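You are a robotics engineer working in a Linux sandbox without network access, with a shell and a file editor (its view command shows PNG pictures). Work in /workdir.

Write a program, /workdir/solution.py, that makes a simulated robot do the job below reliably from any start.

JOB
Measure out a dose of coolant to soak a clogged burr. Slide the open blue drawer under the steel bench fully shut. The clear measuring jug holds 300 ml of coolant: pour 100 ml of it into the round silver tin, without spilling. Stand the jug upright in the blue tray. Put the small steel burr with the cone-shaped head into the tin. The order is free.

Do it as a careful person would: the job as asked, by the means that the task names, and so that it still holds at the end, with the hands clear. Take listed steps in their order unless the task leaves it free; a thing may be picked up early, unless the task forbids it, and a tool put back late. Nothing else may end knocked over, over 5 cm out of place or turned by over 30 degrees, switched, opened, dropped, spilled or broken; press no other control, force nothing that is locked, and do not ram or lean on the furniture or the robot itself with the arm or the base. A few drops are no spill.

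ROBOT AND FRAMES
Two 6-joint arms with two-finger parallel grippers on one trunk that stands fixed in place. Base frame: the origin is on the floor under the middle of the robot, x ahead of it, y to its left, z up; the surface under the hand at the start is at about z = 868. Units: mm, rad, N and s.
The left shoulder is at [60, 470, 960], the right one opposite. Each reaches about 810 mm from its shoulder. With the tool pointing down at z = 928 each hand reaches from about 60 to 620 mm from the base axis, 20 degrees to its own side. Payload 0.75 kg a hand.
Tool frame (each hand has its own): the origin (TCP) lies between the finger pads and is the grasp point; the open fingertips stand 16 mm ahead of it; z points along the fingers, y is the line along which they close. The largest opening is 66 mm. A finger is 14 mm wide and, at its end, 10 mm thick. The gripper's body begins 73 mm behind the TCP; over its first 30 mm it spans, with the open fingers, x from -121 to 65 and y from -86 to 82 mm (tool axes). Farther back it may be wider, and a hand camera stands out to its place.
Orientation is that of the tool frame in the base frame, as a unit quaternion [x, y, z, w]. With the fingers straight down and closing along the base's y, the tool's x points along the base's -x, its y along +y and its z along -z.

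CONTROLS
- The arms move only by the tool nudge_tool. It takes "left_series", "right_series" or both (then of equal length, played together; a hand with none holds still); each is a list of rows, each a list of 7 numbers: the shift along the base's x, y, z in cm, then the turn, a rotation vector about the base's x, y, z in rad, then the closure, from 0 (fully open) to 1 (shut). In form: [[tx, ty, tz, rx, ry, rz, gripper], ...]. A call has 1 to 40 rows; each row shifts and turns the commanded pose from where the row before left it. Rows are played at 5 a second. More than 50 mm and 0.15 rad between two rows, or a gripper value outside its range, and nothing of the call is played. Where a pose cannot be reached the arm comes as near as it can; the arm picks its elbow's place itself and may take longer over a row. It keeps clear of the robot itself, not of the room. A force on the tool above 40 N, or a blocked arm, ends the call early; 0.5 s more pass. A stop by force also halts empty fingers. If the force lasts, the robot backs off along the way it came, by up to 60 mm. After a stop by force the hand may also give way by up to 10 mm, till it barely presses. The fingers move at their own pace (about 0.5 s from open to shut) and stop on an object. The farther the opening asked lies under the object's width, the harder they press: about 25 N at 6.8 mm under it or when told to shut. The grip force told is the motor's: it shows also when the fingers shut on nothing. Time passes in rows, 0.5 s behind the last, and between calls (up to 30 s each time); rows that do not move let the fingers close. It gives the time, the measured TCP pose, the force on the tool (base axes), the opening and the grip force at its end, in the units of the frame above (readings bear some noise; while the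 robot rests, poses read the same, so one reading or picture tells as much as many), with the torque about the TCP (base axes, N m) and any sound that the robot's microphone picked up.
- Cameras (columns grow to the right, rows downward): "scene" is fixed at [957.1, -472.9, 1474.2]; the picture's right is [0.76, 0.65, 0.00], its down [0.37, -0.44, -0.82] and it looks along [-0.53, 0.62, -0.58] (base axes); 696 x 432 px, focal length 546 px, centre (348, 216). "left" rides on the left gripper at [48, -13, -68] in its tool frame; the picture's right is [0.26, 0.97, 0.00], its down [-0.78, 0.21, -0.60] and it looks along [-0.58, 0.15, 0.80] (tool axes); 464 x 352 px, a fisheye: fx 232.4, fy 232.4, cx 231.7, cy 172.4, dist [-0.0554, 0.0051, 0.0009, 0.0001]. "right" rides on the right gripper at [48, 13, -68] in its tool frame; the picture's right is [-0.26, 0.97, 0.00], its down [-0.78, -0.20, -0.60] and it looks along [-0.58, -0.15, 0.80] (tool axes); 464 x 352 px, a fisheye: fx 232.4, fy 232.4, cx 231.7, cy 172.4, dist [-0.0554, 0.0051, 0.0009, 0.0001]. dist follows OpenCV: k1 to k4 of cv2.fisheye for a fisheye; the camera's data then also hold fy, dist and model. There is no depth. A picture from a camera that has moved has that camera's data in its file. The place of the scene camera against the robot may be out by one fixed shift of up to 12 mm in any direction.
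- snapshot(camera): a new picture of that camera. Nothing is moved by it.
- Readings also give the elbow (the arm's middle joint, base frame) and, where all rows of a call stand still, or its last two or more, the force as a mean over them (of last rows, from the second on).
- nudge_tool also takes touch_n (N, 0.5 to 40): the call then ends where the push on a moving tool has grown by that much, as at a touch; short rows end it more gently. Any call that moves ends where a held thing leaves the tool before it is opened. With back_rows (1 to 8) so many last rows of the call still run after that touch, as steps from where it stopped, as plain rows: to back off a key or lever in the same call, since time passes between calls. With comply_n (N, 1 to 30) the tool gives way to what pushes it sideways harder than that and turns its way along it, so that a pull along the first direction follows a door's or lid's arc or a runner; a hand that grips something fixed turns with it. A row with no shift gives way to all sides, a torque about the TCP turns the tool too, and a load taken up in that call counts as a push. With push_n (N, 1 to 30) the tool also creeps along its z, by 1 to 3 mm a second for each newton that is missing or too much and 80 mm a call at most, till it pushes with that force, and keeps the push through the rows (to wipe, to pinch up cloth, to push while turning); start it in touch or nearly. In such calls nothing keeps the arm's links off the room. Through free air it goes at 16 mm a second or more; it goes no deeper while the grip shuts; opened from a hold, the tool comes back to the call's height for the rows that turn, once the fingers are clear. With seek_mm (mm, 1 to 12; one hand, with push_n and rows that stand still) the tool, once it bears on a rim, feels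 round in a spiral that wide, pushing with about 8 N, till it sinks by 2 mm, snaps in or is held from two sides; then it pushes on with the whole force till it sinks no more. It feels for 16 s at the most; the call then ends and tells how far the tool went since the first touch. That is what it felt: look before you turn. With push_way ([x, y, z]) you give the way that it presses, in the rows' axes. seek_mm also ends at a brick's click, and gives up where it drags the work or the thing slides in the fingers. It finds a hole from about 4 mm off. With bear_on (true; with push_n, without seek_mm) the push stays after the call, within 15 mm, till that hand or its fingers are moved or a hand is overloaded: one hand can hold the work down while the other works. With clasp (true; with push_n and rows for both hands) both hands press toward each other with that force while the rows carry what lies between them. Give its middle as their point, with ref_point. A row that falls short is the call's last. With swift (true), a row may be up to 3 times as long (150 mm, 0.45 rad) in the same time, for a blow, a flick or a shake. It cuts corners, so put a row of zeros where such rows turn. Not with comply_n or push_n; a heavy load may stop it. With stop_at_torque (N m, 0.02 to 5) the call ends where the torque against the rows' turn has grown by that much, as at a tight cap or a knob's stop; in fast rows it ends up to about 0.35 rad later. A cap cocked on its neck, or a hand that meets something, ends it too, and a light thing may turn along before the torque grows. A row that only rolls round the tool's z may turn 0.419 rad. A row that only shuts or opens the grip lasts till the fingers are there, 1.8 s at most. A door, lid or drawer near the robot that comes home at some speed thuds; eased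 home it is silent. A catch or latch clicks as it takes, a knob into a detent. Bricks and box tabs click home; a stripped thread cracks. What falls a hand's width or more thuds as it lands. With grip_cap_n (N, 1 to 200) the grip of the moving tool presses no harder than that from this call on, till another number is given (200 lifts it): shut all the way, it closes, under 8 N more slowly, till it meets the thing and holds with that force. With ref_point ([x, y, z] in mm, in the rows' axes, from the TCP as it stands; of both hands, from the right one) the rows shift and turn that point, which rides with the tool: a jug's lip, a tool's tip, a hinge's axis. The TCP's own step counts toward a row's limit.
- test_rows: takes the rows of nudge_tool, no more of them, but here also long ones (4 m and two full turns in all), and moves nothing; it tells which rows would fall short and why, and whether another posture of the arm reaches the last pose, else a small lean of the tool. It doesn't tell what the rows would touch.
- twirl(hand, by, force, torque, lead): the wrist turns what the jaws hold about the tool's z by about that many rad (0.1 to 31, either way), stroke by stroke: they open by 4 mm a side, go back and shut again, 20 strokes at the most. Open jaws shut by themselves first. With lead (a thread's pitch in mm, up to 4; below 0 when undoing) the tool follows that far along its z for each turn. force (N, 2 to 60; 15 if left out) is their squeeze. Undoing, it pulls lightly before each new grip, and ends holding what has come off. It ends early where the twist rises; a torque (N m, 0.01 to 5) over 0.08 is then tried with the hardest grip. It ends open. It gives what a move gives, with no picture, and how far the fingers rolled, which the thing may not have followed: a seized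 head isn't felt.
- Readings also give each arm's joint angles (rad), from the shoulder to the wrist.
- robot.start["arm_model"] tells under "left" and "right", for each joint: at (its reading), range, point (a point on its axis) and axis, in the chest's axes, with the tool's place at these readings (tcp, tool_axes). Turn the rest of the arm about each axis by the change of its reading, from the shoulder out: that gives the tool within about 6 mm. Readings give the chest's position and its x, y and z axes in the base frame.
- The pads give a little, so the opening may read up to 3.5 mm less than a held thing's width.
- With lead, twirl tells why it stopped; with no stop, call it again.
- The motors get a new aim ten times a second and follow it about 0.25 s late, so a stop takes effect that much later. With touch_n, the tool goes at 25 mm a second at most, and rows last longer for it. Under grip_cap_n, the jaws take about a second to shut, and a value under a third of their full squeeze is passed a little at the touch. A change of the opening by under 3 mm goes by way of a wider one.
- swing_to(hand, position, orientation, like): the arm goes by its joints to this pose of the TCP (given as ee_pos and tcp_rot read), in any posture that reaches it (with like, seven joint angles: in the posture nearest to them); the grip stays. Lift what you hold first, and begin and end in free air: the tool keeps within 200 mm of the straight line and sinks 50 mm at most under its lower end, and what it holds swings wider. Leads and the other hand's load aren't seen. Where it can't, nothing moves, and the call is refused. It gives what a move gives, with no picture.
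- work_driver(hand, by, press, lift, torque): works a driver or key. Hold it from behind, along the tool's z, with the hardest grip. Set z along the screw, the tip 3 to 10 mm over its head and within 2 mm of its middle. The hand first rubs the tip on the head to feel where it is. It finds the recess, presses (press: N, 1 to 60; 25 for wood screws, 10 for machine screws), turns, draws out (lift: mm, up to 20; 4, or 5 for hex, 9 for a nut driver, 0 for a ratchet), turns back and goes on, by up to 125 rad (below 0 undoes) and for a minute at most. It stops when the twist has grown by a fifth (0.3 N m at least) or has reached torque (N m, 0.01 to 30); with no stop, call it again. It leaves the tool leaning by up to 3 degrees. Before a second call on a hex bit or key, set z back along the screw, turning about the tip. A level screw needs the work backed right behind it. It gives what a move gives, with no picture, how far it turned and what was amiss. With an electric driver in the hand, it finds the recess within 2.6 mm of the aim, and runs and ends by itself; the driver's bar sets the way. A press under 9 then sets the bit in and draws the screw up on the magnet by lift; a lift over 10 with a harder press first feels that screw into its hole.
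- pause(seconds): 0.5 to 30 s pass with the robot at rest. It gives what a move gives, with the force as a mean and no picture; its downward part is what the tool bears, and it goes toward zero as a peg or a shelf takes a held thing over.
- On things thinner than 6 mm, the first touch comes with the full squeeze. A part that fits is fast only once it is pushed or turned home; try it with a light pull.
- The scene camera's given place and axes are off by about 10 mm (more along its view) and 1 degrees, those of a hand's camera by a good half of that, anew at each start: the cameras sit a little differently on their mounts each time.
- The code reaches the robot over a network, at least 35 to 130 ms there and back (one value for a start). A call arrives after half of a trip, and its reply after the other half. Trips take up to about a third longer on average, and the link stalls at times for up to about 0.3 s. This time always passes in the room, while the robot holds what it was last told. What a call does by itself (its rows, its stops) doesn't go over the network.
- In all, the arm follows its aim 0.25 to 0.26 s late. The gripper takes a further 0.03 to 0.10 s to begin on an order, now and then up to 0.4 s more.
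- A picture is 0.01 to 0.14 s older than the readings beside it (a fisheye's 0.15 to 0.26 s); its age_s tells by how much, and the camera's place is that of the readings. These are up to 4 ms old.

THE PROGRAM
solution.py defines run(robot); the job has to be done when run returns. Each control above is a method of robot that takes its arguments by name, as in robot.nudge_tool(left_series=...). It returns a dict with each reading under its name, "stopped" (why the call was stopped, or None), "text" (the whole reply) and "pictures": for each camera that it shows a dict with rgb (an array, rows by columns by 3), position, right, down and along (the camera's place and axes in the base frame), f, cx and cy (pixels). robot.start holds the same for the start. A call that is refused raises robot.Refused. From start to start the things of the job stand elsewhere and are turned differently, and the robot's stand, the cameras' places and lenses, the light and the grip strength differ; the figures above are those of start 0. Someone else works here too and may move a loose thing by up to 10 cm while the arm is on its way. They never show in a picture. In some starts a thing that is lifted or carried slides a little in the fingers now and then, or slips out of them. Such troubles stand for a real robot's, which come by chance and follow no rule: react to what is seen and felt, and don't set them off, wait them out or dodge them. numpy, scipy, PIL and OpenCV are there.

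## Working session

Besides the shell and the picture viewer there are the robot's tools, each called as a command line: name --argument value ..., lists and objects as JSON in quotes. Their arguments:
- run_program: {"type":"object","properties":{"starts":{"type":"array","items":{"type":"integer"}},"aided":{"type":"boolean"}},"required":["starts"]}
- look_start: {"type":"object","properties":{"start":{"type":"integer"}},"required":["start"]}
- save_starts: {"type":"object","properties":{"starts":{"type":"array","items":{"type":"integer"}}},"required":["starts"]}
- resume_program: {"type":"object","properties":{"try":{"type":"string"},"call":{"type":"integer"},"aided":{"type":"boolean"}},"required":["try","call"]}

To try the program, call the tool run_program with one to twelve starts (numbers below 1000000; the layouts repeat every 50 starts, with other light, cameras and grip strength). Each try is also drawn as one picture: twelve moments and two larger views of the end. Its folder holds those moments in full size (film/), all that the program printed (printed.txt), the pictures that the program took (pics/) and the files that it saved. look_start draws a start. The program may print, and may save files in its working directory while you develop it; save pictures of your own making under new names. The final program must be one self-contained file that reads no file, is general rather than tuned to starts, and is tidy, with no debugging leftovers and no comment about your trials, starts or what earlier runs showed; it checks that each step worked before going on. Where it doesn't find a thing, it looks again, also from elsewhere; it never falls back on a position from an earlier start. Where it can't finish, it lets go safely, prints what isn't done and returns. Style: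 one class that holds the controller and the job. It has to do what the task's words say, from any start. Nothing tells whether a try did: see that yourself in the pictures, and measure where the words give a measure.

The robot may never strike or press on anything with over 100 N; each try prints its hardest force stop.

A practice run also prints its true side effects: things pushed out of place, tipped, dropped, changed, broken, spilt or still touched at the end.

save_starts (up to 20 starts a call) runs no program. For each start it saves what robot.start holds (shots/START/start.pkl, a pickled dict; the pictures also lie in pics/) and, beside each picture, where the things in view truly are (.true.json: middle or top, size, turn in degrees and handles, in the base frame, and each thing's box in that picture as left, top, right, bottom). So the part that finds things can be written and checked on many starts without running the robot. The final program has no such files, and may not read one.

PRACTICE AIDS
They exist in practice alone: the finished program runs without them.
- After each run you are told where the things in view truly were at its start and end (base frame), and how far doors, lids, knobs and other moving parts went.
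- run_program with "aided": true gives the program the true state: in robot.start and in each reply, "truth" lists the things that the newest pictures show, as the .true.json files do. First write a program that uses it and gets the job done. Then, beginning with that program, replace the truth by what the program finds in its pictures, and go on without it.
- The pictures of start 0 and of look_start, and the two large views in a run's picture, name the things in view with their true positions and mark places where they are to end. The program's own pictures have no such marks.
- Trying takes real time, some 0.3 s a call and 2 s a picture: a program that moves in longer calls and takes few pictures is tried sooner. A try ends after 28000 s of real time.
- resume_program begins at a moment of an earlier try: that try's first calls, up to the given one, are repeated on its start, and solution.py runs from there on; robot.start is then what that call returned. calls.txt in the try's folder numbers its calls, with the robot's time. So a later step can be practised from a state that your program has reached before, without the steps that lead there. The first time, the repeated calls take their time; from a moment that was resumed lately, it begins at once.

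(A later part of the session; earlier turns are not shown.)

```bash
cd /workdir; cat src/n_looking.py src/o_drawer_burr.py src/r_job.py src/z_run.py
```

```text
    # ------------------------------------------------------------ looking

    def look(self, camera):
        return self.mend(camera, self.call("snapshot", camera=camera)["pictures"][camera])

    def mend(self, camera, picture):
        """The view in a picture; that of a hand is put right for its camera's place and has the fingers left out."""
        view = make_view(picture)
        if camera in HANDS:
            tool = self.pose(camera)
            self.place_camera(camera, view)
            if self.mount[camera] is None and self.width(camera) > 65:
                error, score = mount_error(view, tool)
                self.mount[camera] = error if score > 0.75 else None
                self.place_camera(camera, view)
            cover_fingers(view, tool, self.width(camera))
        return view

    def place_camera(self, hand, view):
        eye, axes = compose(self.pose(hand), self.camera[hand])
        view.update(eye=eye if self.mount[hand] is None else eye + axes @ self.mount[hand], axes=axes.T)

    def note(self, hand, view, name, seen):
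        """Weigh a sighting of a standing vessel against its place and the joints' offsets, as a Kalman filter does."""
        lines, points, _ = chain(hand, self.joints(hand))
        middle = seen[0] + 45 * seen[1][:, 2]
        miss = np.r_[middle - self.where[name][0] - 45 * UP, np.cross(UP, seen[1][:, 2])[:2]]
        slope = np.zeros((5, 16))
        slope[:, SLOT[hand]] = -np.vstack([np.cross(lines, middle - points).T, lines.T[:2]])
        slope[:2, SLOT[name]] = np.eye(2)
        noise = np.diag([2.5, 2.5, 2.5, *[TILT_NOISE[name]] * 2]) ** 2
        noise[:3, :3] += 0.015 ** 2 * np.outer(middle - view["eye"], middle - view["eye"])
        for moved in (False, True):
            if moved:
                self.forget(name)
            weight = np.linalg.inv(slope @ self.doubt @ slope.T + noise)
            if miss @ weight @ miss < 22:
                break
        else:
            return False
        gain = self.doubt @ slope.T @ weight
        step, self.doubt = gain @ miss, self.doubt - gain @ slope @ self.doubt
        for h in HANDS:
            self.offset[h], self.aim[h] = self.offset[h] + step[SLOT[h]], self.aim[h] + step[SLOT[h]]
        for vessel in TILT_NOISE.keys() & self.where.keys():
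            self.where[vessel] = shifted(self.where[vessel], [*step[SLOT[vessel]], 0])
        self.place_camera(hand, view)
        return True

    def forget(self, name):
        """A vessel may have moved: only what is seen from now on counts."""
        self.doubt[SLOT[name]] = self.doubt[:, SLOT[name]] = 0
        self.doubt[SLOT[name], SLOT[name]] = 100 ** 2 * np.eye(2)
        if name == "jug":
            self.turns = 0

    def lookout(self, hand, target, azimuth, elevation, distance, other=None):
        """Joint angles from which a hand's camera sees a point so, clear of its fingers; None if there are none."""
        along = np.cos(elevation) * heading(azimuth) - np.sin(elevation) * UP
        right = heading(azimuth - np.pi / 2)
        axes = np.column_stack([right, np.cross(along, right), along])
        askance = turn([-0.25, 0, 0] if self.width(hand) > 50 else [-0.35, 0.45, 0])
        poses = (compose((target - distance * along, axes @ about_z(rad(roll)) @ askance), invert(self.camera[hand]))
                 for roll in range(0, 360, 20))
        choices = [q for q in (inverse(hand, pose) for pose in poses) if leeway(q) > 0.04]
        choices.sort(key=lambda q: np.abs(q - self.aim[hand]).sum() - 6 * min(leeway(q), 0.3))
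        return next((q for q in choices if self.clearance(hand, q, other=other) > 30), None)

    def view_of(self, hand, target, aside, elevation, distance, other=None):
        """Bring a hand's camera to look at a point about so, and look; aside counts from the arm's own direction."""
        for farther in range(0, 400, 40):
            for share, lower in ((1, 0), (0.6, 0), (1, 0.15), (0.3, 0.15), (0, 0.3)):
                q = self.lookout(hand, target, bearing(target - SHOULDER[hand]) + share * rad(aside),
                                 max(rad(elevation) - lower, rad(34)), distance + farther, other)
                if q is not None and self.route(hand, q) is not None:
                    self.travel(hand, q)
                    return self.look(hand)
        raise RuntimeError(f"the {hand} hand found no place to look from")

    def search(self, view, name, span):
        """A vessel's pose in a view, looked for around its known place or else all over the bench; None if it isn't there."""
        near, span = (self.where[name][0], span) if name in self.where else (np.array([560, -120, BENCH]), 330)
        seen, score = find_tin(view, near, span) if name == "tin" else find_jug(view, near, span, level_of(FULL - self.poured))
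        return seen if score > GOOD_FIT[name] else None

    def spot(self, hand, view, name):
        """Learn what a hand's view tells of a vessel; tell whether it shows the vessel."""
        seen = self.search(view, name, 30) or self.search(view, name, 130)
        if seen is None:
            return False
        if name not in self.where:
            self.where[name] = np.array([*seen[0][:2], BENCH]), np.eye(3)
            self.forget(name)
        scores = turn_scores(view, seen) if name == "jug" else None
        if not self.note(hand, view, name, seen):
            return False
        if name == "jug":
            self.turns = self.turns + scores
            self.where[name] = self.where[name][0], about_z(TURNS[self.turns.argmax()])
        return True

    def sure_of_turn(self):
        """Whether the evidence for the jug's best turn stands well above that for any other."""
        turns = self.turns + 0 * TURNS
        return turns.max() - turns[np.abs(wrap(TURNS - TURNS[turns.argmax()])) > 0.25].max() > 0.3

    def locate(self, hand, names, times=1):
        """Look from one side after the other until each of these vessels has been seen so often."""
        seen = dict.fromkeys(names, 0)
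        for count, (aside, elevation) in enumerate(SIDES * 2):
            known = [self.where[name][0] for name in names if name in self.where]
            target = np.mean(known, axis=0) if len(known) == len(names) else np.array([520, 200 * np.sin(2 * count) - 120, BENCH])
            view = self.view_of(hand, target + 50 * UP, aside, elevation, 290 + 20 * count)
            for name in names:
                seen[name] += self.spot(hand, view, name)
                if count == len(SIDES) - 1 and not seen[name]:
                    self.where.pop(name, None)
            if min(seen.values()) >= times and ("jug" not in names or self.sure_of_turn()):
                return
        raise RuntimeError("could not make out the " + " and the ".join(names))

    def tray_from_scene(self):
        """Where the fixed camera sees the tray, put right by what the hand's camera saw; None if it doesn't see it."""
        pose, score = find_tray([self.look("scene")])
        return shifted(pose, self.scene_shift) if score > 0.5 else None

    def locate_tray(self):
        views = []
        for aside, elevation in SIDES:
            target = self.where["tray"][0] if "tray" in self.where else np.array([560, 280, BENCH])
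            views.append(self.view_of("left", target, aside / 2, elevation + 10, 420))
            pose, score = find_tray(views)
            if score > 0.5:
                self.where["tray"] = pose
            if score > 0.7 and len(views) > 1:
                afar = self.tray_from_scene()
                if afar is not None:
                    self.scene_shift = self.scene_shift + pose[0] - afar[0]
                return
        raise RuntimeError("could not make out the tray")

    def survey(self):
        """Find the vessels and the tray, and learn from them how each arm truly stands."""
        views = {camera: self.mend(camera, picture) for camera, picture in self.robot.start["pictures"].items()}
        for name in ("jug", "tin"):
            seen = next(filter(None, (self.search(views[camera], name, 0) for camera in ("right", "scene", "left"))), None)
            if seen is not None:
                self.where[name] = np.array([*seen[0][:2], BENCH]), np.eye(3)
        tray, score = find_tray([views["scene"]])
        if score > 0.5:
            self.where["tray"] = tray
        for hand in HANDS:
            self.resync(hand)
        for hand in ("right", "left"):
            self.park(OTHER[hand])
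            self.locate(hand, ("jug", "tin"), 3)
        self.locate_tray()

    # ------------------------------------------------------------ the drawer

    def see_drawer(self, near):
        """Look down past the bench's edge and note where that runs; give an open drawer's front, or None."""
        view = self.view_of("left", near, 0, 80, 330)
        front, share = find_drawer(view)
        if share < 0.25:
            return None
        edge, step = find_edge(view, front)
        if step > 0.05:
            self.where["bench"] = np.array([edge, 0, BENCH]), np.eye(3)
        return front

    def ways_to_push(self, front):
        """Poses, still to be shifted along x, that set the shut fingers against the drawer beside its handle."""
        edge = self.where["bench"][0][0]
        for aside, lean, azimuth, roll in product((-150, 150), (30, 42, 54), (0, -20, 20), (0, 180)):
            axes = tool_axes(rad(azimuth), rad(lean), rad(roll))
            tool = np.array([0, front[1] + aside, DRAWER_TOP - 35]) - 16 * axes[:, 2], axes
            path = [inverse("left", shifted(tool, [x, 0, 0])) for x in (front[0] - 30, edge, edge + 50)]
            if min(map(leeway, path)) > 0.05:
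                room = min(*(self.clearance("left", q, ["bench"], 0) for q in path[:2]),
                           self.room(self.balls("left", path[1], 0)[2 * len(FINGER):]))
                yield min(room, 25) + 20 * min(*map(leeway, path), 0.4) - abs(azimuth) / 10, tool

    def push_drawer(self, front, firmly):
        """Ease the drawer in; tell whether it has come to a stop."""
        hand, tool = "left", best_of(self.ways_to_push(front), 0, "the hand cannot get at the drawer")
        ready, nearly = (shifted(tool, [x, 0, 0]) for x in (front[0] - 35, self.where["bench"][0][0] - 20))
        self.set_grip(hand, 0)
        self.travel(hand, inverse(hand, shifted(ready, 110 * UP)))
        self.move(hand, ready, 80)
        self.settle(hand, 4)
        self.move(hand, nearly, 20, learn=False)
        home = self.feel(hand, heading(0), 70, firmly, 5)
        self.move(hand, ready, 60, learn=False)
        self.move(hand, shifted(ready, 110 * UP))
        self.set_grip(hand, 66)
        return home

    def shut_drawer(self):
        looks = (self.see_drawer(np.array([x, y, DRAWER_TOP])) for x, y in product((330, 240), (180, 0, 380)))
        front = next((front for front in looks if front is not None), None)
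        if front is None:
            raise RuntimeError("could not find the open drawer")
        for firmly in (6, 9, 12):
            closer = self.see_drawer(front)
            front = front if closer is None else closer
            if self.push_drawer(front, firmly) and self.see_drawer(front + [50, 0, 0]) is None:
                return
        raise RuntimeError("the drawer does not shut")

    # ------------------------------------------------------------ the burr

    def burr_in(self, view, near, span):
        """The burr's pose on the bench within the right hand's reach, if this view shows it."""
        edge, tin = self.where["bench"][0][0], self.where["tin"][0]

        def allowed(places):
            return ((places[..., 0] > edge) & (np.linalg.norm(places - SHOULDER["right"], axis=-1) < 720)
                    & (np.linalg.norm(places - tin, axis=-1) > 45))

        pose, score = find_burr(view, near, span, allowed)
        return pose if score > 0.78 else None

    def locate_burr(self, near):
        """Search the bench from several sides, and make sure of what turns up from close by."""
        for count, (aside, elevation) in enumerate(SIDES * 2):
            target = near + 30 * count * heading(2.4 * count)
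            burr = self.burr_in(self.view_of("right", target, aside, elevation + 15, 300), target, 220)
            if burr is not None:
                burr = self.burr_in(self.view_of("right", burr[0], 0, 75, 190), burr[0], 120)
            if burr is not None:
                return burr
        raise RuntimeError("could not find the burr")

    def burr_grip(self, burr):
        """The tool's pose with the fingertips on the bench astride the shank, leaning away from what stands near."""
        def choices():
            for along, sideways, roll in product((0, -20, 20, -40, 40), (0, -12, 12, -24, 24), (0, np.pi)):
                axes = burr[1] @ turn([rad(sideways), 0, 0]) @ tool_axes(0, rad(along), roll)
                tool = burr[0] - 7 * burr[1][:, 0] - axes @ [3.5, 0, 16], axes
                path = [inverse("right", shifted(tool, by)) for by in (-10 * UP, 0 * UP, -90 * axes[:, 2])]
                if min(map(leeway, path)) > 0.05:
                    room = min(self.clearance("right", q, ["bench"], 24) for q in path[1:])
                    yield min(room, 10) + 10 * min(*map(leeway, path), 0.4) - abs(along) / 15 - abs(sideways) / 4, tool
        return best_of(choices(), -15, "the burr is out of reach")

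    def holds_burr(self):
        return self.grip["right"] == 1 and 1.5 < self.width("right") < 14

    def take_burr(self, burr):
        """Pick the burr up; give where it lies in the tool frame, or None if the hand has not got it."""
        hand, tool = "right", self.burr_grip(burr)
        self.travel(hand, inverse(hand, shifted(tool, -90 * tool[1][:, 2])))
        self.settle(hand)
        burr = self.burr_in(self.look(hand), burr[0], 30)
        if burr is None:
            return None
        tool = self.burr_grip(burr)
        self.set_grip(hand, 24)
        self.travel(hand, inverse(hand, shifted(tool, -90 * tool[1][:, 2])))
        self.move(hand, shifted(tool, 35 * UP), 60)
        self.move(hand, shifted(tool, 12 * UP), 30)
        self.settle(hand, 2.5, 2)
        self.feel(hand, -UP, 32, 4.5, 15)
        self.ease_off(hand)
        self.set_grip(hand, 0)
        self.move(hand, shifted(tool, 25 * UP), 40)
        self.move(hand, shifted(tool, -90 * tool[1][:, 2]), 60)
        return (burr[0] + 4 * UP - tool[0]) @ tool[1] if self.holds_burr() else None

    def ways_into_tin(self, burr):
        tin = self.where["tin"][0]
        for lean, roll in product((0, 10, 20, 30), range(0, 360, 30)):
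            axes = tool_axes(bearing(tin - SHOULDER["right"]), rad(lean), rad(roll))
            tool = tin + (18 + lean / 2) * UP - axes @ (burr - [0, 0, lean / 2]), axes
            path = [inverse("right", shifted(tool, z * UP)) for z in (0, 65)]
            if min(map(leeway, path)) > 0.05:
                room = min(self.clearance("right", path[0], ["bench", "tin"], 16), 20)
                yield room + 20 * min(*map(leeway, path), 0.3) - lean - np.abs(path[0] - self.aim["right"]).sum(), tool

    def drop_burr(self, burr):
        """Lower the burr into the tin, where that now stands, and let it go just over the floor."""
        hand = "right"
        if not self.spot(hand, self.view_of(hand, self.where["tin"][0] + 50 * UP, 0, 65, 190), "tin"):
            self.locate(hand, ("tin",))
        tool = best_of(self.ways_into_tin(burr), -50, "the tin is out of reach")
        self.travel(hand, inverse(hand, shifted(tool, 65 * UP)))
        self.settle(hand)
        self.look(hand)
        if self.holds_burr():
            self.move(hand, tool, 40)
            self.set_grip(hand, 16)
            self.move(hand, shifted(tool, 65 * UP), 60)

    def burr_lies_in_tin(self):
        for aside in (0, 50, -50):
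            view = self.view_of("right", self.where["tin"][0], aside, 85, 200)
            self.spot("right", view, "tin")
            tin = self.where["tin"][0]
            if find_burr(view, tin, 40, lambda places: np.linalg.norm(places - tin, axis=-1) < 34)[1] > 0.65:
                return True
        return False

    def put_burr(self):
        self.park("left")
        near = np.array([self.where["bench"][0][0] + 130, self.where["tin"][0][1] - 80, BENCH])
        for _ in range(5):
            burr = self.locate_burr(near)
            taken, near = self.take_burr(burr), burr[0]
            if taken is not None:
                self.drop_burr(taken)
            self.set_grip("right", 66)
            if self.burr_lies_in_tin():
                return
        raise RuntimeError("the burr could not be got into the tin")

    # ------------------------------------------------------------ the whole job

    def let_go(self):
        """Stand the jug down if it is held, open the fingers and take both hands out of the way."""
        if self.holder():
            self.stand_for(self.holder())
        for hand in HANDS:
            if hand != "right" or not self.holds_burr():
                self.set_grip(hand, 66)
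            self.park(hand)

    def attempt(self, task, step, times=3):
        """Try a step till it has worked; tell whether it has."""
        for _ in range(times):
            try:
                step()
                return True
            except (RuntimeError, self.robot.Refused) as trouble:
                print(f"Trouble in trying to {task}: {trouble}")
                for hand in HANDS:
                    self.resync(hand)
        return False

    def work(self):
        steps = {"find the things": self.survey, "shut the drawer": self.shut_drawer,
                 "put the burr into the tin": self.put_burr, "pour the dose": self.pour_dose,
                 "stand the jug in the tray": self.stow_jug, "clear the hands": self.let_go}
        undone = [task for task, step in steps.items() if not self.attempt(task, step)]
        print("Not done: " + "; ".join(undone) if undone else f"Done; the tin holds about {self.poured:.0f} ml.")


def run(robot):
    Job(robot).work()
```

```bash
cd /workdir; cat src/b_shapes.py src/c_vision.py src/d_outlines.py src/e_find.py
```

```text
# ---------------------------------------------------------------- room to move, reckoned with balls (x, y, z, radius)

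FINGER = np.array([[3, 2, 12, 4], [3, 5, 2, 7], [3, 8, -12, 11], [3, 11, -30, 16], [15, 13, -54, 16], [-9, 13, -54, 16]])
GRIPPER = np.array([*([3, y, -94, 32] for y in (-62, -31, 0, 31, 62)), [56, 0, -80, 22], [-85, 0, -118, 42],
                    [0, 0, -140, 45], [0, 0, -185, 45]])
JUG_BALLS = np.array([[0, 0, 40, 52], [0, 0, 100, 60], [-60, 0, 135, 14], [94, 0, 30, 12],
                      *([38 * np.cos(a), 38 * np.sin(a), 11, 11] for a in np.arange(8) * np.pi / 4)])


def placed(balls, pose):
    return np.column_stack([pose[0] + balls[:, :3] @ pose[1].T, balls[:, 3]])


def arm_balls(hand, q, opening):
    _, points, tool = chain(hand, q)
    finger = FINGER + [0, opening / 2, 0, 0]
    links = np.vstack([np.linspace(points[0], points[2], 5)[2:], np.linspace(points[2], points[3], 6)[1:]])
    return np.vstack([placed(np.vstack([finger, finger * [1, -1, 1, 1], GRIPPER]), tool),
                      np.column_stack([links, np.full(len(links), 45)])])


def gap(balls, *beyond):
    """The least gap between balls and a solid, from how far their middles lie beyond its faces."""
    beyond = np.array(beyond)
    return (np.linalg.norm(np.maximum(beyond, 0), axis=0) + np.minimum(beyond.max(axis=0), 0) - balls[:, 3]).min()


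def gap_to(balls, name, pose):
    x, y, z = ((balls[:, :3] - pose[0]) @ pose[1]).T
    if name == "tin":
        return gap(balls, np.hypot(x, y) - 45, z - 50)
    if name == "tray":
        return gap(balls, np.abs(x) - 200, np.abs(y) - 125, z - 40)
    if name == "jug":
        return min(gap(balls, np.hypot(x, y) - 48 - 0.085 * z, z - 145), gap(balls, np.abs(x - 13) - 87, np.abs(y) - 12, z - 145))
    return gap(balls, -x, z)


# ---------------------------------------------------------------- pictures

def blur(image, sigma):
    return cv2.GaussianBlur(image, (0, 0), sigma)


def make_view(picture):
    """A picture with its camera, its colour channels and a field that tells how its edges run."""
    level = np.log(blur(picture["rgb"].astype(np.float32), 0.7) + 25)
    light = level.mean(axis=2)
    green = blur(level[..., 1] - (level[..., 0] + level[..., 2]) / 2, 0.8)
    slope = sum(cv2.Scharr(c, -1, 1, 0, scale=1 / 32) ** 2 - cv2.Scharr(c, -1, 0, 1, scale=1 / 32) ** 2
                + 2j * cv2.Scharr(c, -1, 1, 0, scale=1 / 32) * cv2.Scharr(c, -1, 0, 1, scale=1 / 32)
                for c in (light, 2.5 * green))
    edges = np.dstack([slope.real, slope.imag]).astype(np.float32)
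    edges /= (2 * blur(np.abs(slope).astype(np.float32), 2.0) + 0.006 ** 2)[..., None]
    free = np.ones(light.shape, np.float32)
    if picture.get("model") == "fisheye":
        row, column = np.indices(light.shape)
        free[np.hypot(column - picture["cx"], row - picture["cy"]) > 0.97 * picture["f"]] = 0
    axes = Rotation.from_matrix([picture["right"], picture["down"], picture["along"]]).as_matrix()
    return dict(picture, eye=np.array(picture["position"], float), axes=axes, light=light, green=green,
                edges=edges, free=free)


def project(view, points):
    x, y, z = np.moveaxis((points - view["eye"]) @ view["axes"].T, -1, 0)
    if view.get("model") == "fisheye":
        r = np.hypot(x, y) + 1e-9
        angle = np.arctan2(r, z)
        scale = angle * np.polyval([*view["dist"][::-1], 1], angle ** 2) / r
    else:
        scale = 1 / np.maximum(z, 1)
    return np.stack([view["f"] * scale * x + view["cx"], view.get("fy", view["f"]) * scale * y + view["cy"]], -1)


def sample(image, pixels):
    """Values of an image at pixel positions; zero outside it."""
    row = np.clip(pixels, -99, 9999).astype(np.float32).reshape(1, -1, 2)
    parts = [cv2.remap(image, row[:, k:k + 30000], None, cv2.INTER_LINEAR) for k in range(0, row.shape[1], 30000)]
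    return np.hstack(parts).reshape(pixels.shape[:-1] + image.shape[2:])


def across(view, points, tangents):
    """Pixels of an outline's points, and the directions across the outline there."""
    pixels = project(view, points)
    along = unit(project(view, points + tangents) - pixels)
    return pixels, along[..., ::-1] * [1, -1]


def agreement(edges, pixels, normals):
    """How well the picture's edges run along an outline: about 1 on an edge, 0 off it."""
    field, (x, y) = sample(edges, pixels), np.moveaxis(normals, -1, 0)
    return field[..., 0] * (x * x - y * y) + field[..., 1] * 2 * x * y


def fit(view, outline, pose, spread, reaches=(6, 4, 3, 2, 1.5, 1.2)):
    """Pull a thing's outline onto the picture's edges; give its pose and how well it lies on them.

    outline(eye) gives points and tangents in the thing's frame; spread tells how far the pose may be
    out along and about the base axes.
    """
    position, axes = pose
    offsets = np.arange(-14, 14.1, 0.5)
    gone = np.zeros(6)
    for reach in reaches:
        arms, tangents = (part @ axes.T for part in outline((view["eye"] - position) @ axes))
        pixels, normals = across(view, position + arms, tangents)
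        profile = agreement(view["edges"], pixels[:, None] + offsets[:, None] * normals[:, None], normals[:, None])
        before, here, after = profile[:, :-2], profile[:, 1:-1], profile[:, 2:]
        merit = np.where((here > before) & (here >= after), here, 0) * np.exp(-0.5 * (offsets[1:-1] / reach) ** 2)
        rows, best = np.arange(len(arms)), merit.argmax(axis=1)
        a, b, c = before[rows, best], here[rows, best], after[rows, best]
        miss = offsets[1 + best] + 0.25 * (a - c) / np.minimum(a - 2 * b + c, -1e-6)
        strength = np.clip(merit[rows, best], 0, 1)
        pull = np.stack([((project(view, position + arms + d) - pixels) * normals).sum(1) for d in np.eye(3)], 1)
        jacobian, step = np.hstack([pull, np.cross(arms, pull)]), np.zeros(6)
        for tolerance in (reach, reach / 2, reach / 3):
            weight = 0.3 * strength / (1 + ((miss - jacobian @ step) / tolerance) ** 2)
            step = np.linalg.solve(jacobian.T * weight @ jacobian + np.diag(spread ** -2.0),
                                   jacobian.T @ (weight * miss) - gone / spread ** 2)
        position, axes, gone = position + step[:3], turn(step[3:]) @ axes, gone + step
    return (position, axes), match(view, outline, (position, axes))


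def match(view, outline, pose):
    """Mean agreement over the part of an outline that is in view; little in view counts against it."""
    arms, tangents = (part @ pose[1].T for part in outline((view["eye"] - pose[0]) @ pose[1]))
    pixels, normals = across(view, pose[0] + arms, tangents)
    return agreement(view["edges"], pixels, normals).sum() / max(sample(view["free"], pixels).sum(), 0.7 * len(arms))


def arc(radius, z, start=0.0, end=2 * np.pi, count=48):
    a = start + (end - start) * (np.arange(count) + 0.5) / count
    return (np.stack([radius * np.cos(a), radius * np.sin(a), np.full(count, z)], 1),
            np.stack([-np.sin(a), np.cos(a), 0 * a], 1))


def line(a, b, count):
    a, b = np.array(a, float), np.array(b, float)
    return a + np.outer((np.arange(count) + 0.5) / count, b - a), np.tile(unit(b - a), (count, 1))


def joined(parts):
    return np.vstack([p[0] for p in parts]), np.vstack([p[1] for p in parts])


# ---------------------------------------------------------------- outlines of the things

def finger_outline(eye=None):
    """Edges of the open fingers that the hand's camera sees, in the tool frame."""
    return joined([part for s in (1, -1) for part in (
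        line([-1.2, 32.5 * s, 16], [-17.3, 36.8 * s, -29], 16), line([-1.2, 32.5 * s, 16], [8.4, 32.5 * s, 16], 6),
        line([8.4, 34.5 * s, 16], [14.6, 46.9 * s, -14], 16))])


def flanks(eye, foot, top, height, count):
    """The two sides and the near edge of the foot of a round vessel, where the eye sees them."""
    facing = bearing(eye)
    cosine = (foot + (top - foot) * eye[2] / height) / np.hypot(eye[0], eye[1])
    if cosine > 0.97:
        return []
    half = np.arccos(cosine)
    sides = [line(foot * heading(a), top * heading(a) + height * UP, count) for a in (facing - half, facing + half)]
    return sides + [arc(foot, 0, facing - half, facing + half, 14)]


def mount_error(view, tool):
    """How far a hand's camera sits from its given place, told by where it sees the open fingers."""
    points, tangents = (part @ tool[1].T for part in finger_outline())
    shifts = np.mgrid[-16:17:2, -16:17:2, -33:34:3].reshape(3, -1).T @ view["axes"]
    score = agreement(blur(view["edges"], 2), *across(view, tool[0] + shifts[:, None] + points, tangents)).mean(1)
    seen, score = fit(view, finger_outline, (tool[0] + shifts[score.argmax()], tool[1]),
                      np.array([8, 8, 8, 0.01, 0.01, 0.01]), (4, 3, 2, 1.5, 1.2))
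    return view["axes"] @ (tool[0] - seen[0]), score


def cover_fingers(view, tool, opening):
    """Leave the hand's own fingers out of its camera's view."""
    for s in (1, -1):
        corners = np.array([[-2.5, -1, 18], [10, -1, 18], [10, 4, 18], [17, 17, -14], [22, 42, -42], [8, 70, -66],
                            [-60, 40, -90], [-34, 6, -66]]) * [1, s, 1] + [0, s * opening / 2, 0]
        border = joined([line(a, b, 12) for a, b in zip(corners, np.roll(corners, -1, 0))])[0]
        cv2.fillPoly(view["free"], [project(view, tool[0] + border @ tool[1].T).round().astype(np.int32)], 0)
    view["edges"] *= view["free"][..., None]


def tin_outline(eye):
    return joined([arc(42, 49), *flanks(eye, 42.3, 42.3, 49, 8)])


def bore(level):
    return 46.8 + 0.089 * level


def level_of(volume):
    """How high so many ml stand in the upright jug."""
    return (np.cbrt(bore(2.3) ** 3 + 3000 * 0.089 * volume / np.pi) - bore(0)) / 0.089


def jug_body(eye, level):
    """What shows of the jug however it is turned; level is the height of the coolant in it."""
    return joined([arc(bore(level), level), arc(59.1, 144, count=40), *flanks(eye, 47.2, 60.3, 144, 18)])


def handle_bar(eye):
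    """The middle line of the handle, a bent bar of oval section at the jug's +x, its way, and its half width as seen."""
    knots = np.array([[68, 132], [80, 131.5], [90, 128], [95.8, 116], [95.6, 96], [94.7, 77], [94.2, 57], [93.2, 38]])
    r, z = (np.interp(np.arange(0, 7, 0.33), np.arange(8), column) for column in knots.T)
    middle = np.stack([r, 0 * r, z], 1)
    along = unit(np.gradient(middle, axis=0))
    side, face = unit(np.cross(along, eye - middle)), np.cross(along, [0, 1, 0])
    a, b = 5.6 * (side * face).sum(1), 11.5 * side[:, 1]
    return middle, along, (5.6 * a[:, None] * face + 11.5 * np.outer(b, [0, 1, 0])) / np.hypot(a, b)[:, None]


def jug_handle(eye):
    """The handle and the spout opposite."""
    middle, along, half = handle_bar(eye)
    angle = np.linspace(-0.5, 0.5, 14)
    radius = -59.1 - 10.3 * np.exp(-0.5 * (angle / 0.23) ** 2)
    spout = np.stack([radius * np.cos(angle), radius * np.sin(angle), np.full(14, 144.5)], 1)
    return joined([(middle + half, along), (middle - half, along), (spout, unit(np.gradient(spout, axis=0)))])


def jug_outline(eye, level):
    points, tangents = jug_body(eye, level)
    plain = (points[:, 2] < 110) | (points[:, 0] > -50)
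    return joined([(points[plain], tangents[plain]), jug_handle(eye)])


# ---------------------------------------------------------------- finding the things

def bench_grid(near, span, step):
    return np.mgrid[-span:span + 1:step, -span:span + 1:step, 0:1].reshape(3, -1).T + [near[0], near[1], BENCH]


def peaks(places, score, count, apart):
    """The best places that lie well apart."""
    found, score = [], score.copy()
    for _ in range(count):
        found.append(places[score.argmax()])
        score[np.linalg.norm(places - found[-1], axis=1) < apart] = -9
    return found


def ring_means(view, channel, places, radii, z):
    """Means of a channel on rings about each of many places."""
    means = []
    for radius in radii:
        pixels = project(view, places[:, None] + arc(radius, z, count=10)[0])
        free = sample(view["free"], pixels)
        means.append((sample(view[channel], pixels) * free).sum(1) / (free.sum(1) + 0.01))
    return means


def find_round(view, outline, radius, z, near, span, prior):
    """The best fit of a vessel that stands on the bench and shows a circle of this radius at this height."""
    places = bench_grid(near, span, 5)
    points, tangents = arc(radius, z, count=28)
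    score = agreement(blur(view["edges"], 1.5), *across(view, places[:, None] + points, tangents)).mean(1)
    starts = peaks(places, score + prior(places), 4, 25)

    def best_fit(poses):
        fits = [fit(view, outline, pose, STANDING) for pose in poses]
        return max(((pose, score + prior(pose[0][None])[0]) for pose, score in fits), key=lambda f: f[1])

    foot, axes = best_fit((place, np.eye(3)) for place in starts)[0]
    leans = [axes, np.eye(3), *(turn(0.06 * heading(a)) for a in np.arange(6) * np.pi / 3)]
    return best_fit((foot + z * (axes[:, 2] - lean[:, 2]), lean) for lean in leans)


STANDING = np.array([20, 20, 10, 0.05, 0.05, 1e-3])
TURNS = rad(np.arange(0, 360, 2))
GOOD_FIT = {"tin": 0.62, "jug": 0.5}
SIDES = [(0, 55), (-60, 48), (60, 48), (-25, 68), (30, 38)]     # sides and heights to look from, in degrees


def find_tin(view, near, span):
    def not_coolant(places):
        inner, outer = ring_means(view, "light", places, (30, 62), 50)
        return -np.clip(3 * (inner - outer), 0, 0.4)
    return find_round(view, tin_outline, 42, 49, near, span, not_coolant)


def find_jug(view, near, span, level):
    def greenish(places):
        inner, outer = ring_means(view, "green", places, (35, 85), level)
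        return np.clip(15 * (inner - outer) - 0.3, -0.4, 0)
    return find_round(view, lambda eye: jug_body(eye, level), bore(level), level, near, span, greenish)


def turn_scores(view, pose):
    """For each of the jug's TURNS, how well the picture shows the handle there, by its edges and its green tint."""
    edges, scores = blur(view["edges"], 0.6), []
    for axes in (pose[1] @ about_z(a) for a in TURNS):
        eye = (view["eye"] - pose[0]) @ axes
        (points, tangents), (middle, _, half) = ([part @ axes.T for part in shape(eye)] for shape in (jug_handle, handle_bar))
        centre = project(view, pose[0] + middle)
        side = np.array([[[1]], [[-1]]]) * (project(view, pose[0] + middle + half) - centre)
        inner, outer = centre + 0.6 * side, centre + side + 2 * unit(side)
        tint = (sample(view["green"], inner) - sample(view["green"], outer)) * (sample(view["free"], outer) > 0.9).all(0)
        band = (np.clip(tint / 0.008, -1, 1) * np.exp(-(tint / 0.06) ** 2)).min(axis=0)
        scores.append(agreement(edges, *across(view, pose[0] + points, tangents)).mean() + band.mean())
    return np.array(scores) - np.median(scores)


def find_burr(view, near, span, allowed):
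    """The place on the bench that looks most like the burr's dark shape, and how much; its x points to the cone's tip."""
    places = bench_grid(near, span + 40, 2).reshape(span + 41, span + 41, 3)
    pixels = project(view, places + 5 * UP)
    dark = np.minimum(cv2.morphologyEx(sample(view["light"], pixels), cv2.MORPH_BLACKHAT, np.ones((11, 11))), 0.5)
    usable = allowed(places) & (np.abs(places - near)[..., :2].max(axis=2) <= span)
    usable &= cv2.blur(sample(view["free"], pixels), (25, 25)) > 0.85
    usable &= blur(np.abs(sample(view["green"] - np.median(view["green"]), pixels)), 2) < 0.1
    offsets, ray = bench_grid([0, 0], 36, 2).reshape(37, 37, 3), unit(view["eye"] - near)
    best = (None, 0.0)
    for axes in (about_z(a) for a in rad(np.arange(0, 180, 7.5))):
        x, y = offsets @ axes[:, 0], np.abs(offsets @ axes[:, 1])
        radius = np.interp(x, [-27, -25, 6, 9, 25, 27], [-1, 3, 3, 5.5, 1, -1]) * np.hypot(1, ray @ axes[:, 1] / ray[2])
        shape = np.clip((radius - y) / 3 + 0.5, 0, 1) * (np.abs(x) < 27)
        window = (np.abs(x) < 35) * (y < 12) * np.where((np.abs(x) > 28) & (y < 5), 6.0, 1.0)
        window /= window.sum()
        shape -= (window * shape).sum()
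        variance = np.maximum(cv2.filter2D(dark ** 2, -1, window) - cv2.filter2D(dark, -1, window) ** 2, 0)
        scale = usable / np.sqrt((window * shape ** 2).sum() * (variance + 0.03 ** 2))
        for halves in (0, 1):
            score = cv2.filter2D(dark, -1, np.rot90(window * shape, 2 * halves).copy()) * scale
            if score.max() > best[1]:
                best = ((places.reshape(-1, 3)[score.argmax()], axes @ about_z(halves * np.pi)), score.max())
    return best


def paint(view):
    """Masks of the tray's sky blue, of the drawers' violet blue, and of what is plainly neither."""
    r, g, b = np.moveaxis(np.log(blur(view["rgb"].astype(np.float32), 1.0) + 10), -1, 0)
    cast = view["light"] > np.percentile(view["light"], 60)
    cast &= np.abs(b - r) < 0.25
    g, b = g - np.median((g - r)[cast]), b - np.median((b - r)[cast])
    blue, sky = b - r > 0.35, g - r > 0.25 * (b - r)
    plain = (b - r < 0.2) & (view["light"] > np.median(view["light"][cast]) - 0.45)
    return (view["free"] * mask for mask in (blue & sky, blue & ~sky, plain))


def find_tray(views):
    """Middle and turn of the rectangle that covers the most blue and the least bare bench."""
    places = bench_grid([600, 200], 600, 10).reshape(121, 121, 3)
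    votes, seen = 0, 0
    for view in views:
        sky, _, plain = paint(view)
        pixels = project(view, places + 22 * UP)
        votes, seen = votes + sample(sky - plain, pixels), seen + sample(sky + plain, pixels)
    votes, offsets = votes / np.maximum(seen, 1), bench_grid([0, 0], 250, 10).reshape(51, 51, 3)
    best = (None, 0.0)
    for axes in (about_z(a) for a in rad(np.arange(0, 180, 3))):
        inside = np.clip(([210, 135] - np.abs(offsets @ axes)[..., :2]) / 10, 0, 1).prod(axis=2)
        cover = cv2.filter2D(votes, -1, inside / inside.sum(), borderType=cv2.BORDER_CONSTANT)
        if cover.max() > best[1]:
            best = ((places.reshape(-1, 3)[cover.argmax()], axes), cover.max())
    return best


def find_edge(view, front):
    """The x at which the bright bench top begins, behind the front of the open drawer, and how plain the step is."""
    xs = front[0] + np.arange(0.0, 250)
    pixels = project(view, np.stack(np.broadcast_arrays(xs[:, None], front[1] + np.arange(-250, 251, 10), BENCH), -1))
    light, free = sample(view["light"], pixels), sample(view["free"], pixels) > 0.9
    step = np.clip(light[6:] - light[:-6], -0.5, 0.5) * free[6:] * free[:-6]
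    grey = (np.abs(sample(view["green"] - np.median(view["green"]), pixels)) < 0.04) * free
    bright = cv2.blur(((light > np.percentile(view["light"], 90) - 0.35) * grey).astype(np.float32), (1, 41))
    score = (step[:-20] * bright[26:]).mean(axis=1)
    return xs[3 + score.argmax()], score.max()


def find_drawer(view):
    """The middle of the upper front edge of a drawer that stands open, and the share of its top that shows blue."""
    places = np.mgrid[100:601:2, -900:701:10, DRAWER_TOP:DRAWER_TOP + 1].reshape(3, 251, 161).transpose(1, 2, 0)
    _, violet, _ = paint(view)
    top = cv2.blur(sample(violet, project(view, places)), (43, 7), borderType=cv2.BORDER_CONSTANT)
    score = top - np.roll(top, -9, axis=0)
    row = score.max(axis=1).argmax()
    return places[row, top[row] > 0.85 * top[row].max()].mean(axis=0) - [10, 0, 0], score.max()


def dose_in(view, tin):
    """The coolant in the tin in ml, from how far below the rim it meets the far wall."""
    z, angles = np.arange(-4, 58, 0.25), bearing(tin[0] - view["eye"]) + rad(np.arange(-40, 41, 2))
    wall = np.stack(np.broadcast_arrays(TIN_BORE * np.cos(angles), TIN_BORE * np.sin(angles), z[:, None]), -1)
    grey = sample(view["rgb"].astype(np.float32).mean(axis=2), project(view, tin[0] + wall @ tin[1].T))
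    rise = np.gradient(blur(np.median(grey, axis=1)[:, None], 3)[:, 0], z) / np.median(grey[(z > 35) & (z < 45)])

    def middle(weight):
        weight = np.maximum(weight - weight.max() / 2, 0) * (np.abs(z - z[weight.argmax()]) < 4)
        return z @ weight / weight.sum()

    fall = -rise * (z > 1) * (z < 45)
    if fall.max() < 0.035:
        return 0.0
    return max(0.0, TIN_DEPTH - middle(rise * (z > 45)) + middle(fall)) * np.pi * TIN_BORE ** 2 / 1000
```

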